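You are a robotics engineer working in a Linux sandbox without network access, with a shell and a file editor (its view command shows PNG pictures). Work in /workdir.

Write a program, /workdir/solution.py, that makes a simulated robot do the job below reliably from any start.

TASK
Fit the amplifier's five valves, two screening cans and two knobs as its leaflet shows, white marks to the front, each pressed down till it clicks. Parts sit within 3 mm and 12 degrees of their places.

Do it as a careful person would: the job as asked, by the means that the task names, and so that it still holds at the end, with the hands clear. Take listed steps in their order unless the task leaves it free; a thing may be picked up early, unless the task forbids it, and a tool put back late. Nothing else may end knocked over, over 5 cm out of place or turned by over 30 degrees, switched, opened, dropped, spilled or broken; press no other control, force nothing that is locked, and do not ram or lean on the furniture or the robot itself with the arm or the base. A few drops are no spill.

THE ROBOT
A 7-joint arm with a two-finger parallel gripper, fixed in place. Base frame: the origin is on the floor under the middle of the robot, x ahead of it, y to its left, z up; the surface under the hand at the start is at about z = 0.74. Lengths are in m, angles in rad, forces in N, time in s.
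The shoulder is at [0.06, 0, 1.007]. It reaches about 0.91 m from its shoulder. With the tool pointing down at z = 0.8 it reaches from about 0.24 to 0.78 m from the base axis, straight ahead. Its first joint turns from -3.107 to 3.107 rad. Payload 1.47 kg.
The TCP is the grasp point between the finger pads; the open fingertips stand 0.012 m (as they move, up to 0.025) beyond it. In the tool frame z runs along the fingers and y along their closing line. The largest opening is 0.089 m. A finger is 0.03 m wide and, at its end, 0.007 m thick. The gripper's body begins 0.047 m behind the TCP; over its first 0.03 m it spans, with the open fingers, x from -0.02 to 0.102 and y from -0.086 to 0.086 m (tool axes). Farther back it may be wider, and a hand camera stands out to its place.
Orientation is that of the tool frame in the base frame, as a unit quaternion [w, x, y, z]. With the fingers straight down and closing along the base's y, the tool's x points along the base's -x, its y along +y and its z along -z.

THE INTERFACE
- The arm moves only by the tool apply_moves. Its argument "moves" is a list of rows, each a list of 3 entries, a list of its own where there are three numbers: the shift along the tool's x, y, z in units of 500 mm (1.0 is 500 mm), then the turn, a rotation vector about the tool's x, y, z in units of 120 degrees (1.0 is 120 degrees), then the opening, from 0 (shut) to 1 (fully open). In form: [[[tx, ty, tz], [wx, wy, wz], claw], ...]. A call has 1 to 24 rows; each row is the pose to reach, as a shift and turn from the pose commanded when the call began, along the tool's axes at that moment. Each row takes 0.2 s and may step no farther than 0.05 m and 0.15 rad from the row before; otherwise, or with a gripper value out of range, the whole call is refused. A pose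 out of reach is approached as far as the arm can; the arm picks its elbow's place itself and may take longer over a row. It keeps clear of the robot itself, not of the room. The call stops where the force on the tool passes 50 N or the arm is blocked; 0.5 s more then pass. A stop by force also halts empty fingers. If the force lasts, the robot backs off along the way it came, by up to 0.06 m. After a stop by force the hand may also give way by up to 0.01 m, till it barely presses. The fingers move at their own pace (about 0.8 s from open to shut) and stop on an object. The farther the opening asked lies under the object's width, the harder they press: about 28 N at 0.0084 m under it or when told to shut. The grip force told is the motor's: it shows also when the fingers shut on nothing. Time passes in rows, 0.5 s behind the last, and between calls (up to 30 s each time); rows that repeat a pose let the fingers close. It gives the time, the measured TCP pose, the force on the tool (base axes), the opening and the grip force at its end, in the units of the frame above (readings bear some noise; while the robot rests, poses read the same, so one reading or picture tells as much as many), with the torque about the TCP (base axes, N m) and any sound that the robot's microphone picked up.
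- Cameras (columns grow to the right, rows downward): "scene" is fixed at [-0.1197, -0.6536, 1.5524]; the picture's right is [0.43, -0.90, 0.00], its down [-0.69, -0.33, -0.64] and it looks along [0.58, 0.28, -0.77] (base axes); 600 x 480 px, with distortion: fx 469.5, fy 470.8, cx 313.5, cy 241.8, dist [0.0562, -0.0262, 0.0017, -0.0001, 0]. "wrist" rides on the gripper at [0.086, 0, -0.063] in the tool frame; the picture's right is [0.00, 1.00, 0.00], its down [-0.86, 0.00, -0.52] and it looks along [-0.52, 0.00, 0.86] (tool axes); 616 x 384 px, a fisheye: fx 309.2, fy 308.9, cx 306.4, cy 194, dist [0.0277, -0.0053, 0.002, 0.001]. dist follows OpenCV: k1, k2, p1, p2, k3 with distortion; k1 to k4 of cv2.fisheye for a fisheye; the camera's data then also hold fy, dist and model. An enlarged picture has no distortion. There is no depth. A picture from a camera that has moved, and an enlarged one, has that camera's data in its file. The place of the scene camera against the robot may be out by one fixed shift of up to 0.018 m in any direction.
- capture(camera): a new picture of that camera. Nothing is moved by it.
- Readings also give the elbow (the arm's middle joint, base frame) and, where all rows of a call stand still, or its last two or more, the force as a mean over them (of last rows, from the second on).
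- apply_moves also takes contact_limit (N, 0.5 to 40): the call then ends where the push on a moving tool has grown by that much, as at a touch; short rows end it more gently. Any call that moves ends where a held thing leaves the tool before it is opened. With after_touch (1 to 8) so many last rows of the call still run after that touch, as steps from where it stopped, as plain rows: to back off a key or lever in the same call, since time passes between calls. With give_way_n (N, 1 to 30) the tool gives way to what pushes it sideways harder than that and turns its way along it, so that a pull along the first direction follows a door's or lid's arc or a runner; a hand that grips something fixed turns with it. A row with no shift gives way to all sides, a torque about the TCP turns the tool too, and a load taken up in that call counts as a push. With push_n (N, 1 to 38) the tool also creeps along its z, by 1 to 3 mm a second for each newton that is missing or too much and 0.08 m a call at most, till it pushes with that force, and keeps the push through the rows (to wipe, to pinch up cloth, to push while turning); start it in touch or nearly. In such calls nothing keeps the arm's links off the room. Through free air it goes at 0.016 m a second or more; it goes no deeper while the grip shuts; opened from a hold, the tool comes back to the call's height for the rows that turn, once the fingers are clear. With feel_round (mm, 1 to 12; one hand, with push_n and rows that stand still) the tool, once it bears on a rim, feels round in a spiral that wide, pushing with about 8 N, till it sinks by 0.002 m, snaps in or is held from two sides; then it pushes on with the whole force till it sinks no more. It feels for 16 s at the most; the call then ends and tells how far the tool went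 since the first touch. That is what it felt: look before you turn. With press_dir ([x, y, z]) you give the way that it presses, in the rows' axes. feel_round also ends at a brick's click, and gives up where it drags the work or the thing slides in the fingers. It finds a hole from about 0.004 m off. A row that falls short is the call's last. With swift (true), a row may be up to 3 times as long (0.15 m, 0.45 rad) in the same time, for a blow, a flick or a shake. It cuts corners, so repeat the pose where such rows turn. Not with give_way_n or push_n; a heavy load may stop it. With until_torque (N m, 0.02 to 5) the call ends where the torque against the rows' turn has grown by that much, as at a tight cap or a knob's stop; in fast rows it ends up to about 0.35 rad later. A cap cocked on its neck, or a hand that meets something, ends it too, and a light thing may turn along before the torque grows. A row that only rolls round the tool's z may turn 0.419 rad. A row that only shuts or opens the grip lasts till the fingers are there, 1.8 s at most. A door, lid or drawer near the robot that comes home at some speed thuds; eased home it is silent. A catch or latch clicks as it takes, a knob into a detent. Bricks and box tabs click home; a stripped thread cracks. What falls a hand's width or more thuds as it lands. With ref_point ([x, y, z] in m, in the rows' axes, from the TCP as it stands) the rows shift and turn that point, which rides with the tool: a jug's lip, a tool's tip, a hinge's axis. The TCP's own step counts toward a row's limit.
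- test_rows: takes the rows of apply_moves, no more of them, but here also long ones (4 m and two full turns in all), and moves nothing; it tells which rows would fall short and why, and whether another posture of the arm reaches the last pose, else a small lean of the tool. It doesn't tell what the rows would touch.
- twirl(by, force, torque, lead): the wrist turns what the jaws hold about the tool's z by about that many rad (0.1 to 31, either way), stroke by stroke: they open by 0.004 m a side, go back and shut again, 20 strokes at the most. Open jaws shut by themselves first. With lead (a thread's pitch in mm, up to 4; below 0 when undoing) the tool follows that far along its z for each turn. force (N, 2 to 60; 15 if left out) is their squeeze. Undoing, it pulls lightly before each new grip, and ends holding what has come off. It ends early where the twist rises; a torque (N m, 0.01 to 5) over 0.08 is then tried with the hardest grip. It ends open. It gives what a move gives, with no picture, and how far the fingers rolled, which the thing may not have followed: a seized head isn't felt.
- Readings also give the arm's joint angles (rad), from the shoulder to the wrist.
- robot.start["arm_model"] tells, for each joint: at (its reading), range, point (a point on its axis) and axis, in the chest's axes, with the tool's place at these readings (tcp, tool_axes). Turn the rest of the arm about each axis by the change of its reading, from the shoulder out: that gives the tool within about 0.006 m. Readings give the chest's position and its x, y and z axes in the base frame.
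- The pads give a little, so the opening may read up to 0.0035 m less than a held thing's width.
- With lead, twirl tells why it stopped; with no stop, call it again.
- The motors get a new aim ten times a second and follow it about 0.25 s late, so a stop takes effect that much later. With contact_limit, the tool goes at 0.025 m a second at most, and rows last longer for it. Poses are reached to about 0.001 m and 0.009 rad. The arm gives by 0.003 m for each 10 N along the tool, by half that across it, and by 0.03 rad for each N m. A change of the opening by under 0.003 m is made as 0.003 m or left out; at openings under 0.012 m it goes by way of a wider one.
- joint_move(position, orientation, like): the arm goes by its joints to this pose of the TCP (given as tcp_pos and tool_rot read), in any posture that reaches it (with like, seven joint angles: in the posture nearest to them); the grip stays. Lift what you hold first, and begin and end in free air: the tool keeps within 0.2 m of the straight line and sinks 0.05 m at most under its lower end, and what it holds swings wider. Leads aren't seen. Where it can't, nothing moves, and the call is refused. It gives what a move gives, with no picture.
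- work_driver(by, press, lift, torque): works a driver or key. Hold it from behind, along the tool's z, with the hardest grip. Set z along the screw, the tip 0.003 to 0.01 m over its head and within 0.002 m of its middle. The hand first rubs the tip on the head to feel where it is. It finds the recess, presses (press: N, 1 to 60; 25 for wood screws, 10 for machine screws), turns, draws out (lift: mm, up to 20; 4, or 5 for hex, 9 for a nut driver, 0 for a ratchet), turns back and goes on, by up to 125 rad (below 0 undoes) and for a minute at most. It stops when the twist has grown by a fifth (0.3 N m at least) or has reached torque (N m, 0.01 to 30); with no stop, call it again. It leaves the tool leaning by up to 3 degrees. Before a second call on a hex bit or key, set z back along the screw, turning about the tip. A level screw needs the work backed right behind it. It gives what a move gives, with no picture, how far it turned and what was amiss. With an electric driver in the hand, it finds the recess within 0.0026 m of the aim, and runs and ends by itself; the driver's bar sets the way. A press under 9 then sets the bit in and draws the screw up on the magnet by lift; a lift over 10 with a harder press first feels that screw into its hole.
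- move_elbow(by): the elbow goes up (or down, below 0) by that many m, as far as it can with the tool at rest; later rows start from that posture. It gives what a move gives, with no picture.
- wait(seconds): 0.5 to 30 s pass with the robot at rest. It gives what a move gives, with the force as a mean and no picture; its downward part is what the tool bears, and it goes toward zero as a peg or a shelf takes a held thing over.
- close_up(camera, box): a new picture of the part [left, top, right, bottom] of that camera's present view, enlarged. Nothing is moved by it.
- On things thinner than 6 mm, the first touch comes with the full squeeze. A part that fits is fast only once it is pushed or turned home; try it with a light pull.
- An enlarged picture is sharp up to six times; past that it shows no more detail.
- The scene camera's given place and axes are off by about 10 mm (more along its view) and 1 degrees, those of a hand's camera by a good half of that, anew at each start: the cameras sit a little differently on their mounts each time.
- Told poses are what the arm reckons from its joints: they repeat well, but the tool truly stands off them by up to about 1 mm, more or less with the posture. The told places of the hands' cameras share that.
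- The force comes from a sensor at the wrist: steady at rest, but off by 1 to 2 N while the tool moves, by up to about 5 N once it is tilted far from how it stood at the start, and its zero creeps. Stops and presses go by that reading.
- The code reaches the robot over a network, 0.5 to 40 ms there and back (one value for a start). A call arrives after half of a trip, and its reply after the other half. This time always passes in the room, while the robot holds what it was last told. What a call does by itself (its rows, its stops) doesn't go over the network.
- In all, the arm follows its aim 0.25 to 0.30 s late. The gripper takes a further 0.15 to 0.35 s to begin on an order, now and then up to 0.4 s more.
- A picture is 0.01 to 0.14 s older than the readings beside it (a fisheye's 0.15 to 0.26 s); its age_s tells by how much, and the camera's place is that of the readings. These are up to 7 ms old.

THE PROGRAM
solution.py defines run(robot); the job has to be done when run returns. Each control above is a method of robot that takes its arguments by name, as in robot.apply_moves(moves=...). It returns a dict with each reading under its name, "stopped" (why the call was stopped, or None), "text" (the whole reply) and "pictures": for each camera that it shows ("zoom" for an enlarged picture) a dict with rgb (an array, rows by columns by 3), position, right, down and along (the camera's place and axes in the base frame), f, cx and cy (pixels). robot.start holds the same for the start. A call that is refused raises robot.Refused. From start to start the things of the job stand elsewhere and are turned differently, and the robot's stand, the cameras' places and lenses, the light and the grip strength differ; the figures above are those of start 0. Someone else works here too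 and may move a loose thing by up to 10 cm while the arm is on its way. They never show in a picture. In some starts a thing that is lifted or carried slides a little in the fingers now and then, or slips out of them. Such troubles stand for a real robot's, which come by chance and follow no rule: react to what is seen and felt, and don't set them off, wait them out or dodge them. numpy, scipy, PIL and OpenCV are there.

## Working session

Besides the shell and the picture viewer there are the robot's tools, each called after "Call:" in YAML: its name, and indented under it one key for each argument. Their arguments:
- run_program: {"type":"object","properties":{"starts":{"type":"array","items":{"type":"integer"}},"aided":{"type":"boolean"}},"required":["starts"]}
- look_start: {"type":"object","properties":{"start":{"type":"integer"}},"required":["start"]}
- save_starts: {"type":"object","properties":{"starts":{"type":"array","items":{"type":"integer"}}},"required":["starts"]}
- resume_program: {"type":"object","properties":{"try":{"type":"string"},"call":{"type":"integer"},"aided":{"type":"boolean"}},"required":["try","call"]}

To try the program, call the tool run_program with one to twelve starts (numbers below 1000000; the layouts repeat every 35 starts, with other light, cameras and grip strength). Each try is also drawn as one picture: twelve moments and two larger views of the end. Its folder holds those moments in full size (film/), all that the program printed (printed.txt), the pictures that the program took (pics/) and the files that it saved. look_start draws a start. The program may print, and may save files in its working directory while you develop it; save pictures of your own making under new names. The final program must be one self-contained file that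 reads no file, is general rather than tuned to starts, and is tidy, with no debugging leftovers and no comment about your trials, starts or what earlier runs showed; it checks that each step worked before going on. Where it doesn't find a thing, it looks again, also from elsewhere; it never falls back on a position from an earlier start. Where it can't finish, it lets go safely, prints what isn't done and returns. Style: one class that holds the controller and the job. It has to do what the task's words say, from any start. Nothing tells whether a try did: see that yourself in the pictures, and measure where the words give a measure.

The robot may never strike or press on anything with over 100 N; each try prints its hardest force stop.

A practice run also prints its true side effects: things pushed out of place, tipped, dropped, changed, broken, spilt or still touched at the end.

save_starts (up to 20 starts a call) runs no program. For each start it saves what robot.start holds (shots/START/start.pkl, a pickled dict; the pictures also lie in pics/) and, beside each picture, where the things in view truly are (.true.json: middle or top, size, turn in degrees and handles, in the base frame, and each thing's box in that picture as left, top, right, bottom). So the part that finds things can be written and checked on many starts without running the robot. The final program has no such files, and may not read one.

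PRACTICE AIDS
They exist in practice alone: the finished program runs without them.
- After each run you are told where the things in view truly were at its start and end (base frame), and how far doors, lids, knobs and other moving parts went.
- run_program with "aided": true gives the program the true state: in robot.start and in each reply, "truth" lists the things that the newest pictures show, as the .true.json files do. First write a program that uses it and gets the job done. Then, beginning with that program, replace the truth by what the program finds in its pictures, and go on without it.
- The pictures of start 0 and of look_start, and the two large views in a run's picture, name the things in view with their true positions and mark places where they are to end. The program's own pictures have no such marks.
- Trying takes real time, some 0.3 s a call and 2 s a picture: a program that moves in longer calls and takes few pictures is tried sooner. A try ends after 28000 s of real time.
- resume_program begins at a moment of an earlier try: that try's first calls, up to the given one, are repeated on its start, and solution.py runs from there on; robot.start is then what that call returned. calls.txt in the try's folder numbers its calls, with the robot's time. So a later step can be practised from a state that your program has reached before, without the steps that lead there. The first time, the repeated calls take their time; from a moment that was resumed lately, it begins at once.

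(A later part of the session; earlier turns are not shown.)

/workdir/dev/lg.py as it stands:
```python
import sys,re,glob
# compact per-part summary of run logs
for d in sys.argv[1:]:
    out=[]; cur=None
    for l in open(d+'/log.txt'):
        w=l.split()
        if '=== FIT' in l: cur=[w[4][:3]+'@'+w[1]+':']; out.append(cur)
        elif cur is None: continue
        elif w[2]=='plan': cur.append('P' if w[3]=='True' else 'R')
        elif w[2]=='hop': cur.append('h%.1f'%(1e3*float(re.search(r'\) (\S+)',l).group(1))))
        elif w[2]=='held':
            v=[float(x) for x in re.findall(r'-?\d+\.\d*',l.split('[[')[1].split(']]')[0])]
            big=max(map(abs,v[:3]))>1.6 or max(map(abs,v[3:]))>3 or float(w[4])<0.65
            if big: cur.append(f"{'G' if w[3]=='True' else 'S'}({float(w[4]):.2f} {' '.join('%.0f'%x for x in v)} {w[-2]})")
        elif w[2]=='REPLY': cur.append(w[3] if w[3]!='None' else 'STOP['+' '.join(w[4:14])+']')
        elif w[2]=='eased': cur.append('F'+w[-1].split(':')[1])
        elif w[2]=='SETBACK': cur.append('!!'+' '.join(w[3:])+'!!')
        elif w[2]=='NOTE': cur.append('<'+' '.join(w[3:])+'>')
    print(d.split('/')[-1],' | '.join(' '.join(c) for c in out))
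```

```bash
cd /workdir; sed -i "s/cur.append('F'+w\[-1\].split(':')\[1\])/cur.append('F'+w[-1].split(':')[-1])/" dev/lg.py; python dev/lg.py runs/017* | cut -c1-1500; tail -3 runs/017_start13/log.txt;  tail -3 runs/017_start26/log.txt; tail -2 runs/017_start13/calls.txt | cut -c1-600; tail -2 runs/017_start26/calls.txt | cut -c1-600; awk '/FIT knob/{n++} n==2' runs/017_start28/log.txt | head -30 | cut -c1-170; tail -12 runs/017_start28/log.txt | cut -c1-170
```

```text
017_start0 bro@c35: P G(0.49 -1 0 -0 0 -0 -0 d3) h0.7 snap F21/3 | bla@c82: P h2.1 snap F23/6 | bla@c124: P h2.2 snap F26/5 | red@c171: P h1.2 snap F24/2 | red@c219: P h1.0 snap F25/4 | scr@c263: P S(0.98 -3 0 0 0 0 -0 d29) h14.7 snap h0.0 F-5.9] | scr@c309: R h1.3 P h15.2 snap h-0.6 F-5.6] | kno@c395: P h9.6 h2.8 snap F24/5 | kno@c442: P h0.9 snap F16/3
017_start13 bro@c35: P h0.6 snap F22/5 | bla@c82: P h1.3 snap F22/4 | bla@c128: P G(0.97 -2 -1 0 -0 -1 -0 d13) h0.6 snap F22/3 | red@c169: P h1.2 snap F24/3 | red@c214: P h1.1 snap F24/3 | scr@c263: R
017_start21 bro@c35: P h1.0 snap F23/5 | bla@c81: P h1.5 snap F22/3 | bla@c124: P h2.0 snap F23/5 | red@c170: P S(0.93 2 -1 -2 -0 1 -1 d19) h1.4 snap F21/4 | red@c207: P h1.1 snap F20/2 | scr@c253: P S(0.96 0 1 -3 -0 -1 0 d29) h0.7 snap F21/6 | scr@c302: R G(0.86 -1 -0 2 0 0 0 d34) h0.3 P h1.5 F17/0 snap F27/6 | kno@c423: P S(0.93 1 0 -2 1 -2 -3 d45) h1.3 F27/5 snap F27/5 | kno@c486: P h0.6 snap F21/5
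017_start26 bro@c35: P h1.0 S(0.89 -4 0 -7 -1 -6 -1 d4) snap F21/4 | bla@c82: P h1.5 snap F24/3 | bla@c131: P h2.5 snap F22/6 | red@c177: P h1.4 snap F23/4 | red@c225: P h1.0 snap F24/3 | scr@c266: P
017_start28 bro@c35: P h1.0 snap F20/6 | bla@c81: P h1.4 snap F22/2 | bla@c125: P G(0.93 -2 -1 0 0 -0 -0 d13) h1.2 snap F24/3 | red@c171: P h1.2 snap F22/3 | red@c217: P G(0.91 -0 -0 0 0 0 3 d23) h1.3 snap F21/2 | scr@c263: R S(0.84 -0 -0 2 0 0 0 d29) h0.7 P h1.7 snap F18/4 | scr@c358: P h0.5 snap F12/2 | kno@c408: P h0.4 snap F24/5 | kno@c454: R h0.2 R h0.1 R h0.3 R h0.5 R h-0.3 !!the knob could not be set up for fitting!! | kno@c635: R h0.2 R h0.4 R h0.5 R h0.5 R h0.2 !!the knob could not be set up for fitting!! | kno@c806: R h0.3 R h-0.1 R h0.3 R h0.7 R h0.4 !!the knob could not be set up for fitting!! | kno@c991: R h0.4 R h0.2 R h0.2 P h1.1 snap F26/5
017_start30 bro@c35: P h1.4 snap F21/4 | bla@c78: P h1.6 snap F24/5 | bla@c121: P h0.9 snap F23/3 | red@c167: P h1.0 snap F20/3 | red@c211: P h1.5 snap F24/5 | scr@c258: R h-0.2 P h1.7 snap F18/2 | scr@c347: R G(0.60 0 -1 -2 -1 0 0 d35) S(0.90 2 1 3 0 -0 -0 d36) h0.0 P h2.1 snap F20/2 | kno@c440: P !!the knob was not where it had been!! | kno@c459: P h0.2 snap F17/5 | kno@c502: P h0.6 snap F21/5
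351s c271 plan False [[11.3 -0.  61.3] [  -0. -115.   -0.]] [[ 390.9 -271.2  740.5] [-0.  0. 64.]]
355s c275 refit screening can 0.9173 [[-0.2  0.1 -0.1] [-0.2  0.1  0. ]] d27 0.0634
370s c288 held True 0.8694 [[ 0.4 -0.6 -0. ] [-0.1  0.  -0. ]] d28 0.0409
364s c274 plan True [[ 0.  0. 68.] [-79.2 137.1  16.8]] [[588.6 400.1 786.6] [  0.   0. -90.]]
373s c278 refit screening can 0.9451 [[ 0.  -0.6 -1.5] [-0.2 -0.   0. ]] d26 0.0632
389s c291 held True 0.8987 [[0.7 1.1 0.2] [-0.1 -0.1  0. ]] d27 0.0408
287 370.2 s close_up
288 372.1 s apply_moves
290 388.6 s close_up
291 390.4 s apply_moves
584s c454 === FIT knob [ 68.  80. -12.]
601s c462 refit knob 0.8929 [[-0.4  0.7  0.5] [ 0.1  0.  -0. ]] d48 0.0464
601s c462 plan False [[ 0.  0. 30.] [178.5 -23.5  -0. ]] [[480.6 -19.7 740.3] [  0.   -0.  166.2]]
609s c466 refit knob 0.8877 [[ 0.6 -0.8 -0.3] [-0.  0. -0.]] d49 0.0464
624s c479 held True 0.9052 [[-0.1  0.5  0.2] [-0.1 -0.1  1.1]] d50 0.0231
632s c483 held False 0.9094 [[-0.3 -1.   0.2] [ 0.  -0.  -0.4]] d51 0.0231
632s c483 goal None 0.0012 [[170.   0. -62.] [ -0.   -0.  -13.7]]
637s c489 hop (0, 0, 0) 0.0002 [[0.8 0.1 0.2] [-0.  0. -0.]]
637s c490 held False 0.8817 [[-0.1 -0.3  0.1] [-0.  -0.   0.1]] d52 0.0231
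637s c490 off [[ 0.7 -0.1  0.3] [-0.   0.   0.1]]
658s c500 refit knob 0.6932 [[ 0.8 -0.5 -0.6] [-0. -0. -0.]] d53 0.0464
658s c500 plan False [[ 0.  0. 30.] [178.5 -23.5  -0. ]] [[480.6 -19.7 740.3] [  0.  -0. 167.]]
662s c504 refit knob 0.8568 [[-0.8  0.5  0.3] [-0. -0. -0.]] d54 0.0464
674s c514 held True 0.8913 [[-0.4 -1.   0.2] [-0.1 -0.2  0.4]] d55 0.0231
678s c518 held False 0.9097 [[ 0.1 -0.1  0. ] [-0. -0.  0.]] d56 0.0231
678s c518 goal None 0.0005 [[170.   0. -62.] [ -0.   -0.  -12.9]]
684s c524 hop (0, 0, 0) 0.0001 [[0.6 0.5 0.1] [ 0.2 -0.4 -0. ]]
684s c525 held False 0.8826 [[-0.1 -0.1  0.2] [-0. -0.  0.]] d57 0.0231
684s c525 off [[0.4 0.4 0.3] [ 0.1 -0.4  0. ]]
704s c535 refit knob 0.8500 [[ 0.1 -0.1  0.1] [-0.  0.  0.]] d58 0.0464
704s c535 plan False [[ 0.  0. 30.] [178.5 -23.5  -0. ]] [[480.6 -19.7 740.3] [  0.    0.  166.6]]
708s c539 refit knob 0.8150 [[0.1 0.3 0.2] [-0. -0.  0.]] d59 0.0464
720s c549 held True 0.8945 [[-0.  -0.4 -0.1] [-0.  -0.   0.5]] d60 0.0231
724s c553 held False 0.9093 [[ 0.2  0.  -0.1] [-0.   0.   0.1]] d61 0.0231
724s c553 goal None 0.0008 [[170.   0. -62.] [  0.   -0.  -13.3]]
728s c557 hop (0, 0, 0) 0.0003 [[-0.5 -0.3  0.3] [ 0.4  0.1 -0. ]]
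728s c558 held False 0.8971 [[0.1 0.1 0.1] [-0.1 -0.1  0.4]] d62 0.0231
728s c558 off [[-0.4 -0.2  0.4] [0.3 0.1 0.4]]
748s c568 refit knob 0.7888 [[-0.3  0.   0. ] [-0.1  0.  -0. ]] d63 0.0464
748s c568 plan False [[ 0.  0. 30.] [178.5 -23.5  -0. ]] [[480.6 -19.7 740.3] [ -0.    0.  165.6]]
1436s c1098 off [[0.3 0.2 0.3] [ 0.2 -0.1 -0.1]]
1456s c1108 refit knob 0.6755 [[-0.   0.3  0.5] [-0.  0.  0.]] d138 0.0464
1456s c1108 plan True [[ 1.  -1.  32.3] [-149.9   62.1   43. ]] [[582.4 -99.9 790.3] [  0.    0.  179.9]]
1462s c1112 refit knob 0.8402 [[ 1.1 -0.8 -0.5] [-0.1 -0.   0. ]] d139 0.0464
1476s c1125 held True 0.9142 [[-0.8 -0.5  0.2] [-0.1 -0.1  0. ]] d140 0.0237
1481s c1129 held False 0.8911 [[-0.5 -0.2  0.2] [-0.1  0.   0. ]] d141 0.0237
1481s c1129 goal tick 0.0017 [[ 68.7  78.5 -12. ] [0. 0. 0.]]
1487s c1135 hop (0, 0, 0) 0.0011 [[-0.  -0.2  1.1] [0.2 0.1 0. ]]
1487s c1136 held False 0.9422 [[0.1 0.3 0.1] [ 0.  -0.1  0. ]] d142 0.0237
1487s c1136 off [[0.  0.1 1.2] [0.2 0.  0. ]]
1492s c1143 REPLY snap None [[579.2 -98.2 823.2] [ 57.  137.1 -16.1]] 0.0237 [-4.6  0.7 25.6]
1495s c1146 eased 0.8232 [4.9 0.5 1.7]  824.4:6/4 824.4:8/4 824.3:12/5 824.3:16/4 824.2:20/6 824.1:24/6 823.2:26/5
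```

```bash
cd /workdir; ls; ls dev runs | head -100; cat dev/p1_geom.py dev/p2_vis.py
```

```text
__pycache__
dev
pics
runs
shots
solution.py
start0
view
dev:
base.py
build.sh
cal.py
grip_view.py
hook.py
layout.py
lg.py
mont.py
p1_geom.py
p2_vis.py
p3_ctrl.py
p4_job.py
sheet.py
side.py
survey.py
t1.py
t10.py
t2.py
t3.py
t4.py
t5.py
t6.py
t7.py
t8.py
t9.py
util.py

runs:
002_start1
004_start1
005_start1
006_start1
007_start1
008_start1
009_start1
010_start2
011_start0
011_start26
012_start11
012_start13
012_start17
012_start28
012_start3
012_start30
012_start32
012_start5
012_start8
012_start9
013_start2
014_start2
015_start1
015_start3
015_start5
016_start9
017_start0
017_start13
017_start21
017_start26
017_start28
017_start30
"""Fits the valves, screening cans and knobs of the valve amplifier, in the leaflet's order.

The hand camera is calibrated on the pin holes of the sockets.  Parts are found and measured by
fitting the outlines of bodies of revolution to enlarged pictures.  Every part is measured again
in the fingers, in one picture with its seat, and is then pressed down till it clicks.

Frames are 4 x 4 matrices in the base frame.  A part's frame has its origin in the middle of its
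underside, z along its axis and x toward its white mark.  The chassis frame has its origin at the
height of the socket tops, x toward the front and z up.
"""
import re
from itertools import product
from types import SimpleNamespace as Record

import cv2
import numpy as np
from scipy.optimize import least_squares
from scipy.spatial.transform import Rotation

MM = 0.001
DEG = np.pi / 180
UP = np.array([0.0, 0.0, 1.0])

# The amplifier, in the chassis frame.
TABLE, PLATE, RACK_TOP = -62 * MM, -16 * MM, -40 * MM
SOCKETS = MM * np.array([[-56, 0, 0], [12, -40, 0], [12, 40, 0], [12, -120, 0], [12, 120, 0]])
SHAFTS = MM * np.array([[68, -80, -12], [68, 80, -12]])
TICK = MM * np.array([22, 0, -4])  # the red tick on the plate, from its shaft
PIN_RING = 8.75 * MM * np.array([[np.cos(a), np.sin(a), 0] for a in np.arange(22.5, 360, 45) * DEG])

# The hand, in the tool frame.
MAX_OPENING = 0.089
CAMERA_PLACE = np.array([0.086, 0.0, -0.063])
CAMERA_AXES = np.array([[0, 1, 0], [-0.855, 0, -0.518], [-0.518, 0, 0.855]]).T

# Taking and fitting.
OPEN_MARGIN, APPROACH = 22 * MM, 50 * MM
LEANS = (0, 8, 16, 24, 32, -8, -16, -24)


def unit(v):
    return v / np.maximum(np.linalg.norm(v, axis=-1, keepdims=True), 1e-9)


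def frame(origin=(0, 0, 0), turn=(0, 0, 0)):
    """A frame from its origin and a rotation vector or matrix."""
    pose = np.eye(4)
    pose[:3, :3] = turn if np.ndim(turn) == 2 else Rotation.from_rotvec(turn).as_matrix()
    pose[:3, 3] = origin
    return pose


def spun(angle):
    return frame(turn=(0, 0, angle))


def shifted(pose, shift):
    return frame(shift) @ pose


def carry(pose, points):
    """Points given in a frame, expressed in that frame's parent."""
    return np.asarray(points) @ pose[:3, :3].T + pose[:3, 3]


def inverse(pose):
    return frame(-pose[:3, :3].T @ pose[:3, 3], pose[:3, :3].T)


def rotation_vector(pose):
    return Rotation.from_matrix(pose[:3, :3]).as_rotvec()


def wrap(angle):
    return (angle + np.pi) % (2 * np.pi) - np.pi


def heading(v):
    return np.arctan2(v[1], v[0])


def level(angle):
    """The level unit vector (or vectors) of a heading."""
    return np.stack([np.cos(angle), np.sin(angle), np.zeros_like(angle)], -1)


def hand_frame(spin, lean):
    """The tool pointing down -z, its camera toward the heading `spin` and lowered by `lean`."""
    return spun(spin) @ frame(turn=(0, lean, 0)) @ frame(turn=(np.pi, 0, 0))


# ---------------------------------------------------------------- pictures

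def project(view, points):
    local = (points - view.pose[:3, 3]) @ view.pose[:3, :3]
    return view.centre + view.f * local[..., :2] / np.maximum(local[..., 2:], 1e-3)


def sample(image, pixels):
    """The image's values at the pixels (..., 2); zero outside it."""
    flat = np.ascontiguousarray(pixels, np.float32).reshape(-1, 2)
    padded = np.pad(flat, ((0, -len(flat) % 1024), (0, 0))).reshape(-1, 1024, 2)
    values = cv2.remap(image, padded, None, cv2.INTER_LINEAR)
    return values.reshape(-1, *image.shape[2:])[:len(flat)].reshape(*pixels.shape[:-1], *image.shape[2:])


def grid(half, step):
    ticks = step * np.arange(-round(half / step), round(half / step) + 1)
    x, y = np.meshgrid(ticks, ticks)
    return np.stack([x, y, np.zeros_like(x)], -1)


def socket_pattern(view, table_z):
    """The best match of the five sockets in a picture: (score, chassis frame)."""
    step = 2 * MM
    plane = grid(0.8, step) + [0.5, 0, table_z - TABLE]
    blue = sample(view.rgb[..., 2].copy(), project(view, plane))
    radius = np.linalg.norm(grid(24 * MM, step), axis=-1)
    disc = np.select([radius < 5 * MM, radius < 17 * MM], [0.1, 1.0], 0.4).astype(np.float32)
    match = cv2.matchTemplate(np.log(blue + 10), cv2.GaussianBlur(disc, (0, 0), 0.8), cv2.TM_CCOEFF_NORMED)
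    match = np.pad(np.nan_to_num(match), len(disc) // 2) * (blue > 0)
    widened = cv2.dilate(match, np.ones((5, 5)))
    rows, cols = np.nonzero((match == widened) & (match > 0.3))
    best = (0.0, None)
    for yaw in np.arange(0, 360, 1.5) * DEG:
        offsets = carry(spun(yaw), SOCKETS - SOCKETS[0])[:, :2] / step
        scores = sample(widened, np.stack([cols, rows], -1)[:, None] + offsets).mean(1) if len(rows) else [0]
        k = np.argmax(scores)
        if scores[k] > best[0]:
            best = (scores[k], frame(plane[rows[k], cols[k]], (0, 0, yaw)) @ frame(-SOCKETS[0]))
    return best


def pin_holes(view, socket, reach):
    """The pixels of a socket's eight pin holes, sought within `reach` of its frame, or None."""
    step = 0.2 * MM
    face = grid(12 * MM, step)
    pattern = np.where(np.linalg.norm(face, axis=-1) < 4 * MM, 0.3, 1.0).astype(np.float32)
    for pin in PIN_RING:
        pattern[np.linalg.norm(face - pin, axis=-1) < 1.1 * MM] = 0
    gray = view.rgb.mean(2)
    patch = sample(gray, project(view, carry(socket, grid(12 * MM + reach, step))))
    match = cv2.matchTemplate(patch, cv2.GaussianBlur(pattern, (0, 0), 1.5), cv2.TM_CCOEFF_NORMED)
    _, score, _, corner = cv2.minMaxLoc(match)
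    if score < 0.6:
        return None
    pins = PIN_RING + np.r_[(np.array(corner) - len(match) // 2) * step, 0]
    window = grid(2 * MM, step).reshape(-1, 3)
    radius = np.linalg.norm(window, axis=1)
    for _ in range(4):
        values = sample(gray, project(view, carry(socket, pins[:, None] + window)))
        white = np.median(values[:, (radius > 1.6 * MM) & (radius < 2 * MM)], axis=1, keepdims=True)
        darkness = np.clip(0.88 - values / (white + 1), 0, None) * (radius < 1.8 * MM)
        if darkness.max(1).min() < 0.08:
            return None
        pins = pins + darkness @ window / darkness.sum(1, keepdims=True)
    return project(view, carry(socket, pins))


# ---------------------------------------------------------------- parts and their outlines

def shape(radius, height, rims, walls):
    """A body of revolution, given in mm.

    rims: (z, radius, whether it shows from the side, the end that it lies on: 1 top, -1 underside, 0 neither)
    walls: (z, radius, z, radius) of the cones and cylinders that make its silhouette
    """
    return Record(radius=radius * MM, height=height * MM,
                  rims=np.array(rims) * [MM, MM, 1, 1], walls=np.array(walls) * MM)


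def part_kind(name, body, tint, probes, grip, width, spigot, entry, hover, marks):
    """A kind of part, given in mm.

    tint, probes: the bounds of its colour (see `tints`), and points of it that show that colour
    grip, width: the height over its underside at which the TCP takes it, and how wide it is there
    spigot: how far its spigot stands out below
    entry, hover: the heights over its seat at which it meets the seat's mouth and at which it is measured
    marks: the strokes of its white mark, each as radius and z of one end and of the other, and its width
    """
    return Record(**vars(body), name=name, tint=np.array(tint), probes=MM * np.array(probes), grip=grip * MM,
                  width=width * MM, spigot=spigot * MM, entry=entry * MM, hover=hover * MM,
                  marks=[MM * np.array(stroke) for stroke in marks])


def valve_kind(name, radius, height, rims, wall, tint, grip, width):
    body = shape(radius, height, [(0.25, 15.75, 1, -1), (17.25, 16, 1, 0), *rims], [(1, 15.9, 16, 15.9), wall])
    return part_kind(name, body, tint, [(0, 0, z) for z in (24, 30, 36, 42)], grip, width,
                     spigot=14, entry=14, hover=40, marks=[(16, 3, 16, 13, 3.6)])


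DARK, REDDISH, BRIGHT_METAL = ((-9, -9, -9), (-0.3, 0.5, 9)), ((-9, 0.45, -9), (9, 9, 9)), ((-0.4, -9, -9), (9, 9, -0.2))
CROSS = np.array([(1, 0, 0), (0, 1, 0), (-1, 0, 0), (0, -1, 0)])
BROWN = valve_kind("brown valve", 21, 86, [(25.6, 12, 1, 0), (64.75, 12, 1, 0), (80.5, 13, 1, 1), (86, 7.5, 1, 1)],
                   (26, 15, 48, 20.7), DARK, grip=64, width=41)
BLACK = valve_kind("black valve", 16, 82, [(25.25, 12, 1, 0), (60.25, 12, 1, 0), (71.75, 14.5, 1, 0), (78.75, 11.5, 1, 1)],
                   (24, 15, 70, 15), DARK, grip=70, width=30)
RED = valve_kind("red valve", 16, 58, [(56.25, 10, 1, 1)], (24, 13.5, 50, 13.5), REDDISH, grip=50, width=27)
CAN = part_kind("screening can",
                shape(20.5, 80, [(0, 20.5, 1, -1), (80, 20.5, 1, 1), (80, 8.75, 0, 1), (0, 18.5, 0, -1)],
                      [(2, 20.5, 78, 20.5)]),
                BRIGHT_METAL, [*(14.5 * CROSS + 80 * UP), *(z * UP for z in (25, 35, 45, 55))],
                grip=68, width=41, spigot=0, entry=16, hover=84, marks=[])
KNOB = part_kind("knob", shape(16, 19, [(0, 15.75, 1, -1), (4.25, 16, 1, 0), (19, 10.75, 1, 1)], [(5, 12, 17, 12)]),
                 DARK, 6 * CROSS + 12 * UP,
                 grip=30, width=24, spigot=0, entry=11.5, hover=28, marks=[(15, 19.2, 4, 19.2, 2.2), (18, 6, 18, 16, 2.2)])
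KINDS = [BROWN, BLACK, RED, CAN, KNOB]
SEATED_RED = shape(18.25, 74, [(0, 18.2, 1, 0), (14.4, 18.2, 1, 0), (16.25, 15.75, 1, 0), (33.25, 16, 1, 0)],
                   [(1, 18.25, 14, 18.25), (17, 15.9, 32, 15.9), (40, 13.5, 66, 13.5)])
RACK_HOLE = shape(11, 0, [(0, 11, 0, 1)], [])


def seats():
    """The seats in the leaflet's order, each with the landmark that it is measured by."""
    rows = [*zip([BROWN, BLACK, BLACK, RED, RED], SOCKETS, ["pins"] * 5),
            *((CAN, socket + PLATE * UP, SEATED_RED) for socket in SOCKETS[3:]),
            *((KNOB, shaft, "tick") for shaft in SHAFTS)]
    return [Record(kind=kind, place=place, landmark=landmark, part=None, done=False) for kind, place, landmark in rows]


def is_upright(pose):
    return pose[2, 2] > 0.9


def middle_of(part):
    return carry(part.pose, part.kind.height / 2 * UP)


def outline(kind, origins, axes, eye, count):
    """Edge points, their tangents and whether they show, for N poses: (N, M, 3), (N, M, 3), (N, M)."""
    sight = eye - origins
    eye_z = (sight * axes).sum(1, keepdims=True)
    toward = sight - eye_z * axes
    eye_r = np.linalg.norm(toward, axis=1, keepdims=True) + 1e-9
    basis = np.stack([toward / eye_r, np.cross(axes, toward / eye_r), axes], 1)
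    points, tangents, shows = [], [], []
    angles = (np.arange(count) + 0.5) * 2 * np.pi / count + 0 * eye_z
    for z, radius, from_side, end in kind.rims:
        points.append(radius * level(angles) + z * UP)
        tangents.append(level(angles + np.pi / 2))
        shows.append((from_side * np.cos(angles) * eye_r > radius) | (end * (eye_z - z) > 0.12 * eye_r))
    for (z0, r0, z1, r1), side in product(kind.walls, (-1, 1)):
        grazing = (r0 + (r1 - r0) * (eye_z - z0) / (z1 - z0)) / eye_r
        outward = level(side * np.arccos(np.clip(grazing, -1, 1)))
        shares = np.linspace(0, 1, max(2, int(count * (z1 - z0) / 0.12)))[:, None]
        run = (r1 - r0) * outward + (z1 - z0) * UP
        points.append(r0 * outward + z0 * UP + shares * run)
        tangents.append(unit(run) + 0 * shares)
        shows.append((abs(grazing) < 0.9) & (shares.T >= 0))
    return (origins[:, None] + np.concatenate(points, 1) @ basis, np.concatenate(tangents, 1) @ basis,
            np.concatenate(shows, 1))


def outline_pixels(kind, origins, axes, view, count):
    """The outline in a picture: pixels, unit normals and whether each can be seen there."""
    points, tangents, shows = outline(kind, origins, axes, view.pose[:3, 3], count)
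    pixels = project(view, points)
    along = unit(project(view, points + 0.2 * MM * tangents) - pixels)
    return pixels, along[..., ::-1] * [-1, 1], shows & (sample(open_field(view), pixels) > 0.99)


def open_field(view):
    """1 where the picture shows the room, 0 where it shows the fingers."""
    if not hasattr(view, "free"):
        view.free = np.ones(view.rgb.shape[:2], np.float32)
        for low, high in [*finger_boxes(view.width), ([-0.03, -0.06, -0.06], [0.024, 0.06, -0.047])]:
            corners = np.array(list(product(*zip(np.array(low) - 1.2 * MM, np.array(high) + 1.2 * MM))))
            pixels = np.clip(project(view, carry(view.tool, corners)), -2e4, 2e4)
            cv2.fillConvexPoly(view.free, cv2.convexHull(pixels.astype(np.int32)), 0)
    return view.free


def masked(view, points):
    """The view without the part of it that a body with these corner points hides."""
    free = open_field(view).copy()
    hull = cv2.convexHull(np.clip(project(view, points), -2e4, 2e4).astype(np.int32))
    cv2.fillConvexPoly(free, hull, 0)
    cv2.polylines(free, [hull], True, 0, 12)
    return Record(**{**vars(view), "free": free})


def tones(view):
    """The picture on a scale on which equal steps are about equally sure."""
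    return np.log(view.rgb + 0.3 * np.median(view.rgb.mean(2)) + 4)


def edge_field(view, blur):
    """Per pixel the direction of the edge through it, as a doubled angle weighted from 0 to 1."""
    fields = vars(view).setdefault("fields", {})
    blur = max(round(2 * blur) / 2, 1.0)
    if blur not in fields:
        smooth = cv2.GaussianBlur(tones(view), (0, 0), blur)
        gx, gy = np.gradient(smooth * np.float32(2.5 * blur), axis=(1, 0))
        xx, yy, xy = (gx * gx).mean(2), (gy * gy).mean(2), (gx * gy).mean(2)
        fields[blur] = np.dstack([xx - yy, 2 * xy]) / (xx + yy + 0.05 ** 2)[..., None]
    return fields[blur]


def edge_scores(kind, origins, axes, view, slack, count=20):
    """For N poses the sum of their outline's agreement with the picture's edges, and its number of points."""
    blur = slack * view.f / np.linalg.norm(origins.mean(0) - view.pose[:3, 3])
    pixels, normals, shows = outline_pixels(kind, origins, axes, view, count)
    doubled = np.stack([normals[..., 0] ** 2 - normals[..., 1] ** 2, 2 * normals[..., 0] * normals[..., 1]], -1)
    return ((sample(edge_field(view, blur), pixels) * doubled).sum(-1) * shows).sum(1), shows.sum(1)


def nearest_edges(view, pixels, normals, reach):
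    """The offset along each normal of the likeliest edge within `reach` pixels, and its weight."""
    steps = np.arange(-np.ceil(reach) - 2, np.ceil(reach) + 2.1, 0.5)
    lines = pixels[:, None] + steps[:, None] * normals[:, None]
    along = normals[:, None, ::-1] * [-1, 1]
    if not hasattr(view, "smooth"):
        view.smooth = cv2.GaussianBlur(np.sqrt(view.rgb + 8), (0, 0), 0.9)
    profile = np.mean([sample(view.smooth, lines + k * along) for k in (-3, -1.5, 0, 1.5, 3)], axis=0)
    slope = np.linalg.norm(profile[:, 2:] - profile[:, :-2], axis=2) / profile.mean((1, 2))[:, None]
    middle = slope[:, 1:-1]
    peaks = (middle >= slope[:, :-2]) & (middle > slope[:, 2:])
    merit = peaks * np.sqrt(middle) * np.exp(-0.5 * (steps[2:-2] / reach) ** 2)
    rows, k = np.arange(len(pixels)), merit.argmax(1)
    before, peak, after = (slope[rows, k + i] for i in range(3))
    offsets = steps[k + 2] + 0.25 * np.clip((after - before) / (2 * peak - before - after + 1e-9), -1, 1)
    return offsets, peaks[rows, k] * peak ** 2 / (peak ** 2 + 0.02 ** 2)


def fit_outline(kind, pose, views, freedoms, reaches=(2.5, 1.2, 0.6, 0.4), least=30):
    """Fits a part's frame to the edges in the views: (frame, share of its outline that lies on edges).

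    freedoms: rows of (shift, turn about the part's middle) in the base frame, each as large as is expected.
    least: the share is reckoned of at least so many points a view.
    """
    middle = carry(pose, [0, 0, kind.height / 2])

    def placed(x):
        twist = x @ freedoms
        return frame(middle + twist[:3], twist[3:]) @ frame(-middle) @ pose

    def pixels_at(x, view):
        moved = placed(x)
        return [a[0] for a in outline_pixels(kind, moved[None, :3, 3], moved[None, :3, 2], view, 72)]

    x, share = np.zeros(len(freedoms)), 0.0
    for reach in reaches:
        gaps, slopes, weights = [], [], []
        for view in views:
            scale = view.f * MM / np.linalg.norm(middle - view.pose[:3, 3])
            pixels, normals, shows = pixels_at(x, view)
            if shows.any():
                offsets, sure = nearest_edges(view, pixels[shows], normals[shows], max(reach * scale, 1.5))
                moved = [(pixels_at(x + 0.01 * e, view)[0] - pixels) / 0.01 for e in np.eye(len(x))]
                gaps.append(offsets / max(scale, 2))
                slopes.append((np.array(moved) * normals).sum(2).T[shows] / max(scale, 2))
                weights.append(sure)
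        if not gaps:
            break
        gaps, slopes, weights = np.concatenate(gaps), np.concatenate(slopes), np.concatenate(weights)
        change = np.zeros(len(x))
        for spread in reach * np.array([1, 0.7, 0.5, 0.35, 0.35]):
            trust = weights / (1 + ((gaps - slopes @ change) / spread) ** 2) / (3 * spread) ** 2
            change = np.linalg.solve(slopes.T * trust @ slopes + np.eye(len(x)), slopes.T * trust @ gaps - x)
        x = x + change
        share = np.sum(weights * (abs(gaps - slopes @ change) < 0.4)) / max(len(gaps), least * len(views))
    return placed(x), share


def tints(view):
    """Per pixel the logarithms of brightness, red over green and red over blue, less their medians."""
    if not hasattr(view, "tints"):
        logs = np.log(cv2.GaussianBlur(view.rgb, (0, 0), 1.5) + 8)
        values = np.dstack([logs.mean(2), logs[..., 0] - logs[..., 1], logs[..., 0] - logs[..., 2]])
        view.tints = values - np.median(values[open_field(view) > 0], axis=0)
    return view.tints


def has_tint(kind, stance, spots, views):
    """Whether the views that see each spot show the colour of a part resting there."""
    passed, seen = 0, 0
    for view in views:
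        pixels = project(view, spots[..., None, :] + carry(stance, kind.probes))
        free, values = (sample(open_field(view), pixels) > 0.99).all(-1), sample(tints(view), pixels)
        passed, seen = passed + free * ((values > kind.tint[0]) & (values < kind.tint[1])).all(-1).sum(-1), seen + free
    return (seen > 0) & (passed >= 2 * seen)


def likely_frames(kind, stances, spots, allowed, views, count):
    """The frames, among the stances set at their allowed spots of a grid, whose outlines agree best with the views."""
    slack = 0.45 * np.linalg.norm(spots[0, 1] - spots[0, 0])
    scores = np.zeros((len(stances), *spots.shape[:2]))
    for stance, score, mask in zip(stances, scores, allowed):
        origins = spots[mask] + stance[:3, 3]
        if len(origins):
            sums, counts = np.sum([edge_scores(kind, origins, stance[:3, 2] + 0 * origins, view, slack)
                                   for view in views], 0)
            score[mask] = sums / (counts + 15)
    best, which = scores.max(0), scores.argmax(0)
    peaks = np.argwhere((best == cv2.dilate(best, np.ones((7, 7)))) & (best > 0))
    peaks = peaks[np.argsort(-best[tuple(peaks.T)])[:count]]
    return [shifted(stances[which[row, col]], spots[row, col]) for row, col in peaks]


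def find_mark(kind, pose, views):
    """The turn about the part's z at which its white mark is seen, or None."""
    angles = np.arange(-180, 180) * DEG
    outward, across = level(angles), level(angles + np.pi / 2)
    total, weight = 0, 0
    for (r0, z0, r1, z1, wide), view in product(kind.marks, views):
        line = np.array([r * outward + z * UP for r, z in np.linspace([r0, z0], [r1, z1], 8)])
        points = np.array([line + share * wide * across for share in (-1, -0.8, -0.15, 0.15, 0.8, 1)])
        pixels = project(view, carry(pose, points))
        pale = np.log(sample(view.rgb, pixels)[..., 1:].min(-1) + 10)
        contrast = pale[2:4].min(0) - np.maximum(pale[:2].min(0), pale[4:].min(0))
        sight = unit(carry(inverse(pose), view.pose[:3, 3]) - line.mean(0))
        facing = (unit((z1 - z0) * outward + (r0 - r1) * UP) * sight).sum(1)
        seen = np.clip(5 * facing - 0.7, 0, 1) * (sample(open_field(view), pixels) > 0.99).all((0, 1))
        total, weight = total + seen * np.quantile(contrast, 0.3, axis=0), weight + seen
    scores = total / np.maximum(weight, 1)
    if scores.max() < 0.25:
        return None
    near = np.clip(scores - 0.4 * scores.max(), 0, None) * (abs(wrap(angles - angles[scores.argmax()])) < 15 * DEG)
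    return heading(near @ outward)


def find_tick(view, shaft):
    """The shift of the red tick from its place in front of a shaft's frame, or None."""
    patch = grid(8 * MM, 0.1 * MM)
    colours = sample(view.rgb, project(view, carry(shaft, patch + TICK))) + 5
    redness = np.log(colours[..., 0] / colours[..., 1])
    redness = np.clip(redness - np.median(redness) - 0.2, 0, 0.3)
    match = cv2.filter2D(redness, -1, np.ones((21, 61)) / (21 * 61))
    if match.max() < 0.12:
        return None
    redness *= (abs(patch - patch.reshape(-1, 3)[match.argmax()]) < [4 * MM, 2 * MM, 1]).all(-1)
    return shaft[:3, :3] @ np.average(patch.reshape(-1, 3), axis=0, weights=redness.ravel())
```

```bash
cd /workdir; cat dev/p3_ctrl.py
```

```text
# ---------------------------------------------------------------- clearances

def fingertip(opening):
    """How far the fingertips stand beyond the TCP; the fingers swing on 55 mm links."""
    return -0.030 + np.sqrt(0.055 ** 2 - (opening / 2 - 0.009) ** 2)


def finger_boxes(opening):
    """The fingers and their links as (low corner, high corner) in the tool frame."""
    tip, inner = fingertip(opening), opening / 2
    stages = [(15, 7, 0, 18), (15, 13, 18, 33), (16, 25, 33, 56), (12, 42, 56, 105)]
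    return [([-wide, min(side * inner, side * (inner + thick)), tip - far],
             [wide, max(side * inner, side * (inner + thick)), tip - near])
            for side in (-1, 1) for wide, thick, near, far in MM * np.array(stages)]


def hand_points(opening):
    """Points on the edges of the hand and its camera, in the tool frame."""
    body = MM * np.array([[[-21, -52, -77], [21, 52, -47]], [[-38, -52, -150], [38, 52, -77]],
                          [[68, -17, -95], [104, 17, -48]], [[-62, -18, -135], [-30, 18, -77]],
                          [[-50, -50, -260], [50, 50, -150]]])
    points = []
    for low, high in [*finger_boxes(opening), *body]:
        ticks = [np.linspace(a, b, 2 + int((b - a) / 0.014)) for a, b in zip(low, high)]
        box = np.array(list(product(*ticks)))
        points.append(box[(np.isclose(box, low) | np.isclose(box, high)).sum(1) >= 2])
    return np.vstack(points)


def box_distance(points, low, high):
    excess = np.maximum(np.array(low) - points, points - np.array(high))
    return np.linalg.norm(np.maximum(excess, 0), axis=-1) + np.minimum(excess.max(-1), 0)


def post_distance(points, pose, radius, low, high):
    local = carry(inverse(pose), points)
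    flat = np.stack([np.hypot(local[..., 0], local[..., 1]), local[..., 2]], -1)
    return box_distance(flat, (-radius, low), (radius, high))


class Setback(Exception):
    """A step did not work out; the job looks again and takes it up anew."""


class AmplifierFitter:
    """The arm's controller and the job."""

    def __init__(self, robot):
        self.robot = robot
        self.sounds = []
        self.note(robot.start)
        self.opening = MAX_OPENING
        self.table = 0.74
        self.camera_error = np.eye(4)
        self.chassis = None
        self.parts = []
        self.racks = []
        self.held = None
        model, chest = robot.start["arm_model"], np.array(robot.start["chest position"])
        self.arm = Record(rest=np.array(model["at"]), limits=np.array(model["range"]),
                          points=np.array(model["point"]) + chest, axes=unit(np.array(model["axis"])),
                          tool=frame(np.array(model["tcp"]) + chest, np.array(model["tool_axes"]).T))
        self.shoulder = self.arm.points[0]

    # ------------------------------------------------------------ the arm

    def note(self, reply):
        """Takes the readings of a reply."""
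        self.reply = reply
        self.tool = frame(reply["tcp_pos"], Rotation.from_quat(np.roll(reply["tool_rot"], -1)).as_matrix())
        self.force = np.array(reply.get("mean force", reply["force"]), float)
        self.width = reply["gripper_width"]
        self.joints = np.array(reply["joint angles"])
        if "heard" in reply:
            self.sounds.append(str(reply["heard"]))

    def forward(self, joints):
        """Tool frames and Jacobians for rows of joint angles."""
        chain = np.tile(np.eye(4), (len(joints), 1, 1))
        points, axes = [], []
        for point, axis, angles in zip(self.arm.points, self.arm.axes, (joints - self.arm.rest).T):
            points.append(chain[:, :3, :3] @ point + chain[:, :3, 3])
            axes.append(chain[:, :3, :3] @ axis)
            link = np.tile(np.eye(4), (len(joints), 1, 1))
            link[:, :3, :3] = Rotation.from_rotvec(angles[:, None] * axis).as_matrix()
            link[:, :3, 3] = point - link[:, :3, :3] @ point
            chain = chain @ link
        tools, points, axes = chain @ self.arm.tool, np.stack(points, 1), np.stack(axes, 1)
        jacobians = np.concatenate([np.cross(axes, tools[:, None, :3, 3] - points), 0.3 * axes], 2)
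        return tools, jacobians.transpose(0, 2, 1)

    def postures(self, poses):
        """Elbow-up joint angles for tool frames, and whether each lies well within the arm's range."""
        poses = np.array(poses).reshape(-1, 4, 4)
        joints = np.tile([0.0, 0.4, 0.0, 1.5, 0.0, 1.2, 0.0], (len(poses), 1))
        joints[:, 0] = heading((poses[:, :3, 3] - 0.2 * poses[:, :3, 2] - self.shoulder).T)
        joints[:, 6] = heading(np.einsum("nij,ni->jn", self.forward(joints)[0][:, :3, :3], poses[:, :3, 0]))
        for _ in range(25):
            tools, jacobians = self.forward(joints)
            turn = Rotation.from_matrix(poses[:, :3, :3] @ tools[:, :3, :3].transpose(0, 2, 1)).as_rotvec()
            error = np.hstack([poses[:, :3, 3] - tools[:, :3, 3], 0.3 * turn])
            jacobians[:, :, 2] = 0
            damped = jacobians @ jacobians.transpose(0, 2, 1) + 2e-4 * np.eye(6)
            change = jacobians.transpose(0, 2, 1) @ np.linalg.solve(damped, error[..., None])
            joints += np.clip(change[..., 0], -0.3, 0.3)
        joints[:, 6] = wrap(joints[:, 6])
        inside = ((joints > self.arm.limits[:, 0] + 0.14) & (joints < self.arm.limits[:, 1] - 0.14)).all(1)
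        bent = (joints[:, 3] > 0.42) & (joints[:, 3] < 2.7) & (abs(joints[:, 4]) < 1.6) & (joints[:, 5] > 0.2)
        return joints, (np.linalg.norm(error, axis=1) < 0.001) & inside & bent

    def send(self, shifts, turns=None, **options):
        """One call of rows, given as shifts and turns in the tool's axes."""
        turns = np.zeros_like(shifts) if turns is None else turns
        rows = [[(np.array(shift) / 0.5).tolist(), (np.array(turn) / (120 * DEG)).tolist(),
                 float(self.opening / MAX_OPENING)] for shift, turn in zip(shifts, turns)]
        self.note(self.robot.apply_moves(moves=rows, **options))
        return not self.reply["stopped"]

    def move(self, pose, step=0.04, **options):
        """Goes straight to a tool frame; False if the move was stopped."""
        for _ in range(8):
            change = inverse(self.tool) @ pose
            shift, turn = change[:3, 3], rotation_vector(change)
            count = int(max(np.linalg.norm(shift) / step, np.linalg.norm(turn) / 0.13)) + 1
            shares = np.minimum(np.arange(1, min(count + 1, 24) + 1) / count, 1)[:, None]
            if not self.send(shares * shift, shares * turn, **options):
                return False
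            if count <= 24:
                break
        return True

    def settle(self, pose, point):
        """Goes to a tool frame and corrects till a point of the tool frame is where it should be."""
        for _ in range(5):
            if not self.move(pose):
                raise Setback("the hand met something on its way")
            if np.linalg.norm(carry(self.tool, point) - carry(pose, point)) < 0.3 * MM:
                return

    def feel(self, pose):
        """Goes straight toward a tool frame till a light touch; True if there was one."""
        self.free_force, self.sounds = self.force, []
        return not self.move(pose, step=4 * MM, contact_limit=4)

    def set_opening(self, opening):
        self.opening = float(np.clip(opening, 0, MAX_OPENING))
        self.send(np.zeros((3, 3)))

    def fixed_clearance(self, points):
        """The distance of points from the chassis, its transformers and the leaflet behind it."""
        if self.chassis is None:
            return np.full(points.shape[:-1], np.inf)
        local = carry(inverse(self.chassis), points)
        local[..., 1] = abs(local[..., 1])
        leaflet_face = (local[..., 0] + 0.135) * 0.92 + (local[..., 2] - TABLE) * 0.39
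        return np.minimum.reduce([box_distance(local, MM * np.array((-97, -99, -99)), MM * np.array((97, 172, -15))),
                                  box_distance(local, MM * np.array((-95, 68, -70)), MM * np.array((-30, 150, 42))),
                                  np.maximum.reduce([leaflet_face, local[..., 2] - 0.21, local[..., 1] - 0.29])])

    def clearance(self, points, ignore=()):
        """The distance of points from all that is known to stand on the table."""
        gaps = [self.fixed_clearance(points)]
        if self.chassis is not None:
            gaps += [post_distance(points, self.chassis @ frame(socket), 18 * MM, PLATE, 0) for socket in SOCKETS]
        gaps += [box_distance(carry(inverse(place), points), (-0.04, -0.034, -0.03), (0.04, 0.034, 0))
                 for place in self.racks]
        gaps += [post_distance(points, part.pose, part.kind.radius, 0, part.kind.height)
                 for part in self.parts if part is not self.held and not any(part is other for other in ignore)]
        return np.minimum.reduce(gaps)

    def held_points(self):
        """Points on the held part, in the tool frame."""
        kind, ring = self.held.kind, level(np.arange(0, 360, 15) * DEG)
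        rings = [kind.radius * ring + z * UP for z in np.linspace(0, kind.height, 4)]
        return carry(self.held.in_hand, np.vstack([*rings, 4 * MM * ring - kind.spigot * UP]))

    def moving_points(self):
        """Points on the hand and on what it holds, in the tool frame."""
        hand = hand_points(max(self.width, self.opening))
        return np.vstack([hand, self.held_points()]) if self.held else hand

    def raised(self, pose, height):
        """A tool frame over `pose` with the hand that high over the table, drawn in as far as the reach asks."""
        lowest = carry(pose, self.moving_points())[:, 2].min()
        rise = max(self.table + height - lowest, 0) * UP
        inward = -level(heading(pose[:3, 3] - self.shoulder))
        choices = [shifted(pose, rise + k * 0.015 * inward) for k in range(12)]
        joints, fine = self.postures(choices)
        k = np.argmax(fine)
        return choices[k], joints[k]

    def travel(self, pose):
        """Goes up, across above everything on the table, and down to a tool frame."""
        points = self.moving_points()[::3]
        for height in (0.15, 0.19, 0.24, 0.3):
            (start, first), (end, last) = self.raised(self.tool, height), self.raised(pose, height)
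            path = self.forward(np.linspace(first, last, 25))[0]
            if self.clearance(np.array([carry(tool, points) for tool in path])).min() > 0.025:
                break
        if np.linalg.norm(start[:3, 3] - self.tool[:3, 3]) > 0.005:
            self.move(start)
        self.check_hold()
        self.note(self.robot.joint_move(position=end[:3, 3].tolist(), like=last.tolist(),
                                        orientation=np.roll(Rotation.from_matrix(end[:3, :3]).as_quat(), 1).tolist()))
        self.check_hold()
        if not self.move(pose) or np.linalg.norm(self.tool[:3, 3] - pose[:3, 3]) > 0.01:
            self.check_hold()
            raise Setback("the arm did not get where it was sent")

    def check_hold(self):
        if self.held and self.width < 0.5 * self.held.kind.width:
            raise Setback(f"the {self.held.kind.name} slipped out of the fingers")

    # ------------------------------------------------------------ looking

    def picture(self, camera, box):
        shot = self.robot.close_up(camera=camera, box=[int(round(edge)) for edge in box])["pictures"]["zoom"]
        axes = Rotation.from_matrix(np.array([shot["right"], shot["down"], shot["along"]]).T).as_matrix()
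        told = frame(shot["position"], axes)
        return Record(rgb=shot["rgb"].astype(np.float32), f=shot["f"], centre=np.array([shot["cx"], shot["cy"]]),
                      told=told, pose=told @ self.camera_error if camera == "wrist" else told,
                      tool=self.tool, width=self.width)

    def look(self, target, radius):
        """An enlarged picture from the hand of all within `radius` of a point."""
        lens = self.robot.start["pictures"]["wrist"]
        height, width = lens["rgb"].shape[:2]
        ray = carry(inverse(self.tool @ frame(CAMERA_PLACE, CAMERA_AXES) @ self.camera_error), target)
        middle = [lens["cx"], lens["cy"]] + lens["f"] * np.arccos(unit(ray)[2]) * unit(ray[:2])
        middle = np.clip(middle, 20, [width - 20, height - 20])
        half = max(lens["f"] * np.arctan(radius / np.linalg.norm(ray)), 52)
        half = np.minimum(half, np.minimum(middle, [width, height] - middle))
        return self.picture("wrist", [*(middle - half), *(middle + half)])

    def viewpoints(self, target, distance, headings, leans=(10, 20, 0, 32), ignore=(), free_sight=True):
        """For each heading (from the target to the camera) a tool frame with a free view, where there is one."""
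        ray = np.array([-np.sin(23 * DEG), 0, np.cos(23 * DEG)])
        poses = np.array([frame(target) @ hand_frame(spin, lean * DEG) @ frame(-CAMERA_PLACE - distance * ray)
                          for spin in headings for lean in leans])
        _, fine = self.postures(poses)
        points, found = self.moving_points(), []
        for group, reached in zip(poses.reshape(len(headings), -1, 4, 4), fine.reshape(len(headings), -1)):
            for pose in group[reached]:
                sight = np.linspace(target, carry(pose, CAMERA_PLACE), 30)[5:]
                hidden = free_sight and self.clearance(sight, ignore).min() < 0.008
                if self.clearance(carry(pose, points)).min() > 0.02 and not hidden:
                    found.append(pose)
                    break
        return found

    # ------------------------------------------------------------ the chassis

    def find_chassis(self):
        """Finds the chassis roughly: with the scene camera, or else with the hand's from above."""
        height, width = self.robot.start["pictures"]["scene"]["rgb"].shape[:2]
        for azimuth in (None, 0.1, -0.7, 0.7, -1.4, 1.4):
            if azimuth is None:
                view = self.picture("scene", [0, 0, width, height])
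            else:
                self.travel(frame(0.45 * level(azimuth) + (self.table + 0.33) * UP) @ hand_frame(azimuth + 2.8, 0))
                view = self.look(carry(self.tool, [-0.08, 0, 0.3]), 0.4)
            score, self.chassis = socket_pattern(view, self.table)
            if score > 0.55:
                return
        raise Setback("the amplifier was not found")

    def calibrate(self):
        """Fixes the chassis frame and the hand camera's error from several views of the sockets."""
        front, views, sightings = heading(self.chassis[:3, 0]), [], []
        for turn, lean in ((20, 12), (60, 0), (105, 5), (35, 28), (-25, 0), (-65, 12), (-100, 0)):
            middle = carry(self.chassis, [-0.005, 0, 0])
            poses = self.viewpoints(middle, 0.25, front + (turn + np.array([0, 12, -12])) * DEG, (lean, lean + 12, lean + 24))
            if not poses:
                continue
            self.travel(poses[0])
            view = self.look(middle, 0.17 if views else 0.23)
            score, rough = socket_pattern(view, self.table)
            if score < 0.5:
                continue
            if not views:
                self.chassis = rough
            for socket in SOCKETS:
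                pixels = pin_holes(view, rough @ frame(socket), 6 * MM)
                if pixels is not None:
                    sightings.append((len(views), socket + PIN_RING, pixels))
            views.append(view)
        if len({k for k, _, _ in sightings}) < 3:
            raise Setback("the sockets were not seen well enough")

        def unpack(x):
            return frame(x[:3], x[3:6]), self.chassis @ frame(x[6:9], (0, 0, x[9])), x[10:].reshape(-1, 6)

        def misfit(x):
            error, chassis, wobble = unpack(x)
            seen = [Record(pose=view.told @ frame(w[:3], w[3:]) @ error, f=view.f, centre=view.centre)
                    for view, w in zip(views, wobble)]
            gaps = [(project(seen[k], carry(chassis, pins)) - pixels).ravel() / 0.2 for k, pins, pixels in sightings]
            return np.concatenate([*gaps, (wobble / np.repeat([0.4 * MM, 0.001], 3)).ravel(),
                                   x[:6] / np.repeat([8 * MM, DEG], 3)])

        fit = least_squares(misfit, np.zeros(10 + 6 * len(views)), x_scale=MM)
        fit = least_squares(misfit, fit.x, x_scale=MM, loss="soft_l1")
        self.camera_error, self.chassis, _ = unpack(fit.x)
        self.table = self.chassis[2, 3] + TABLE
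```

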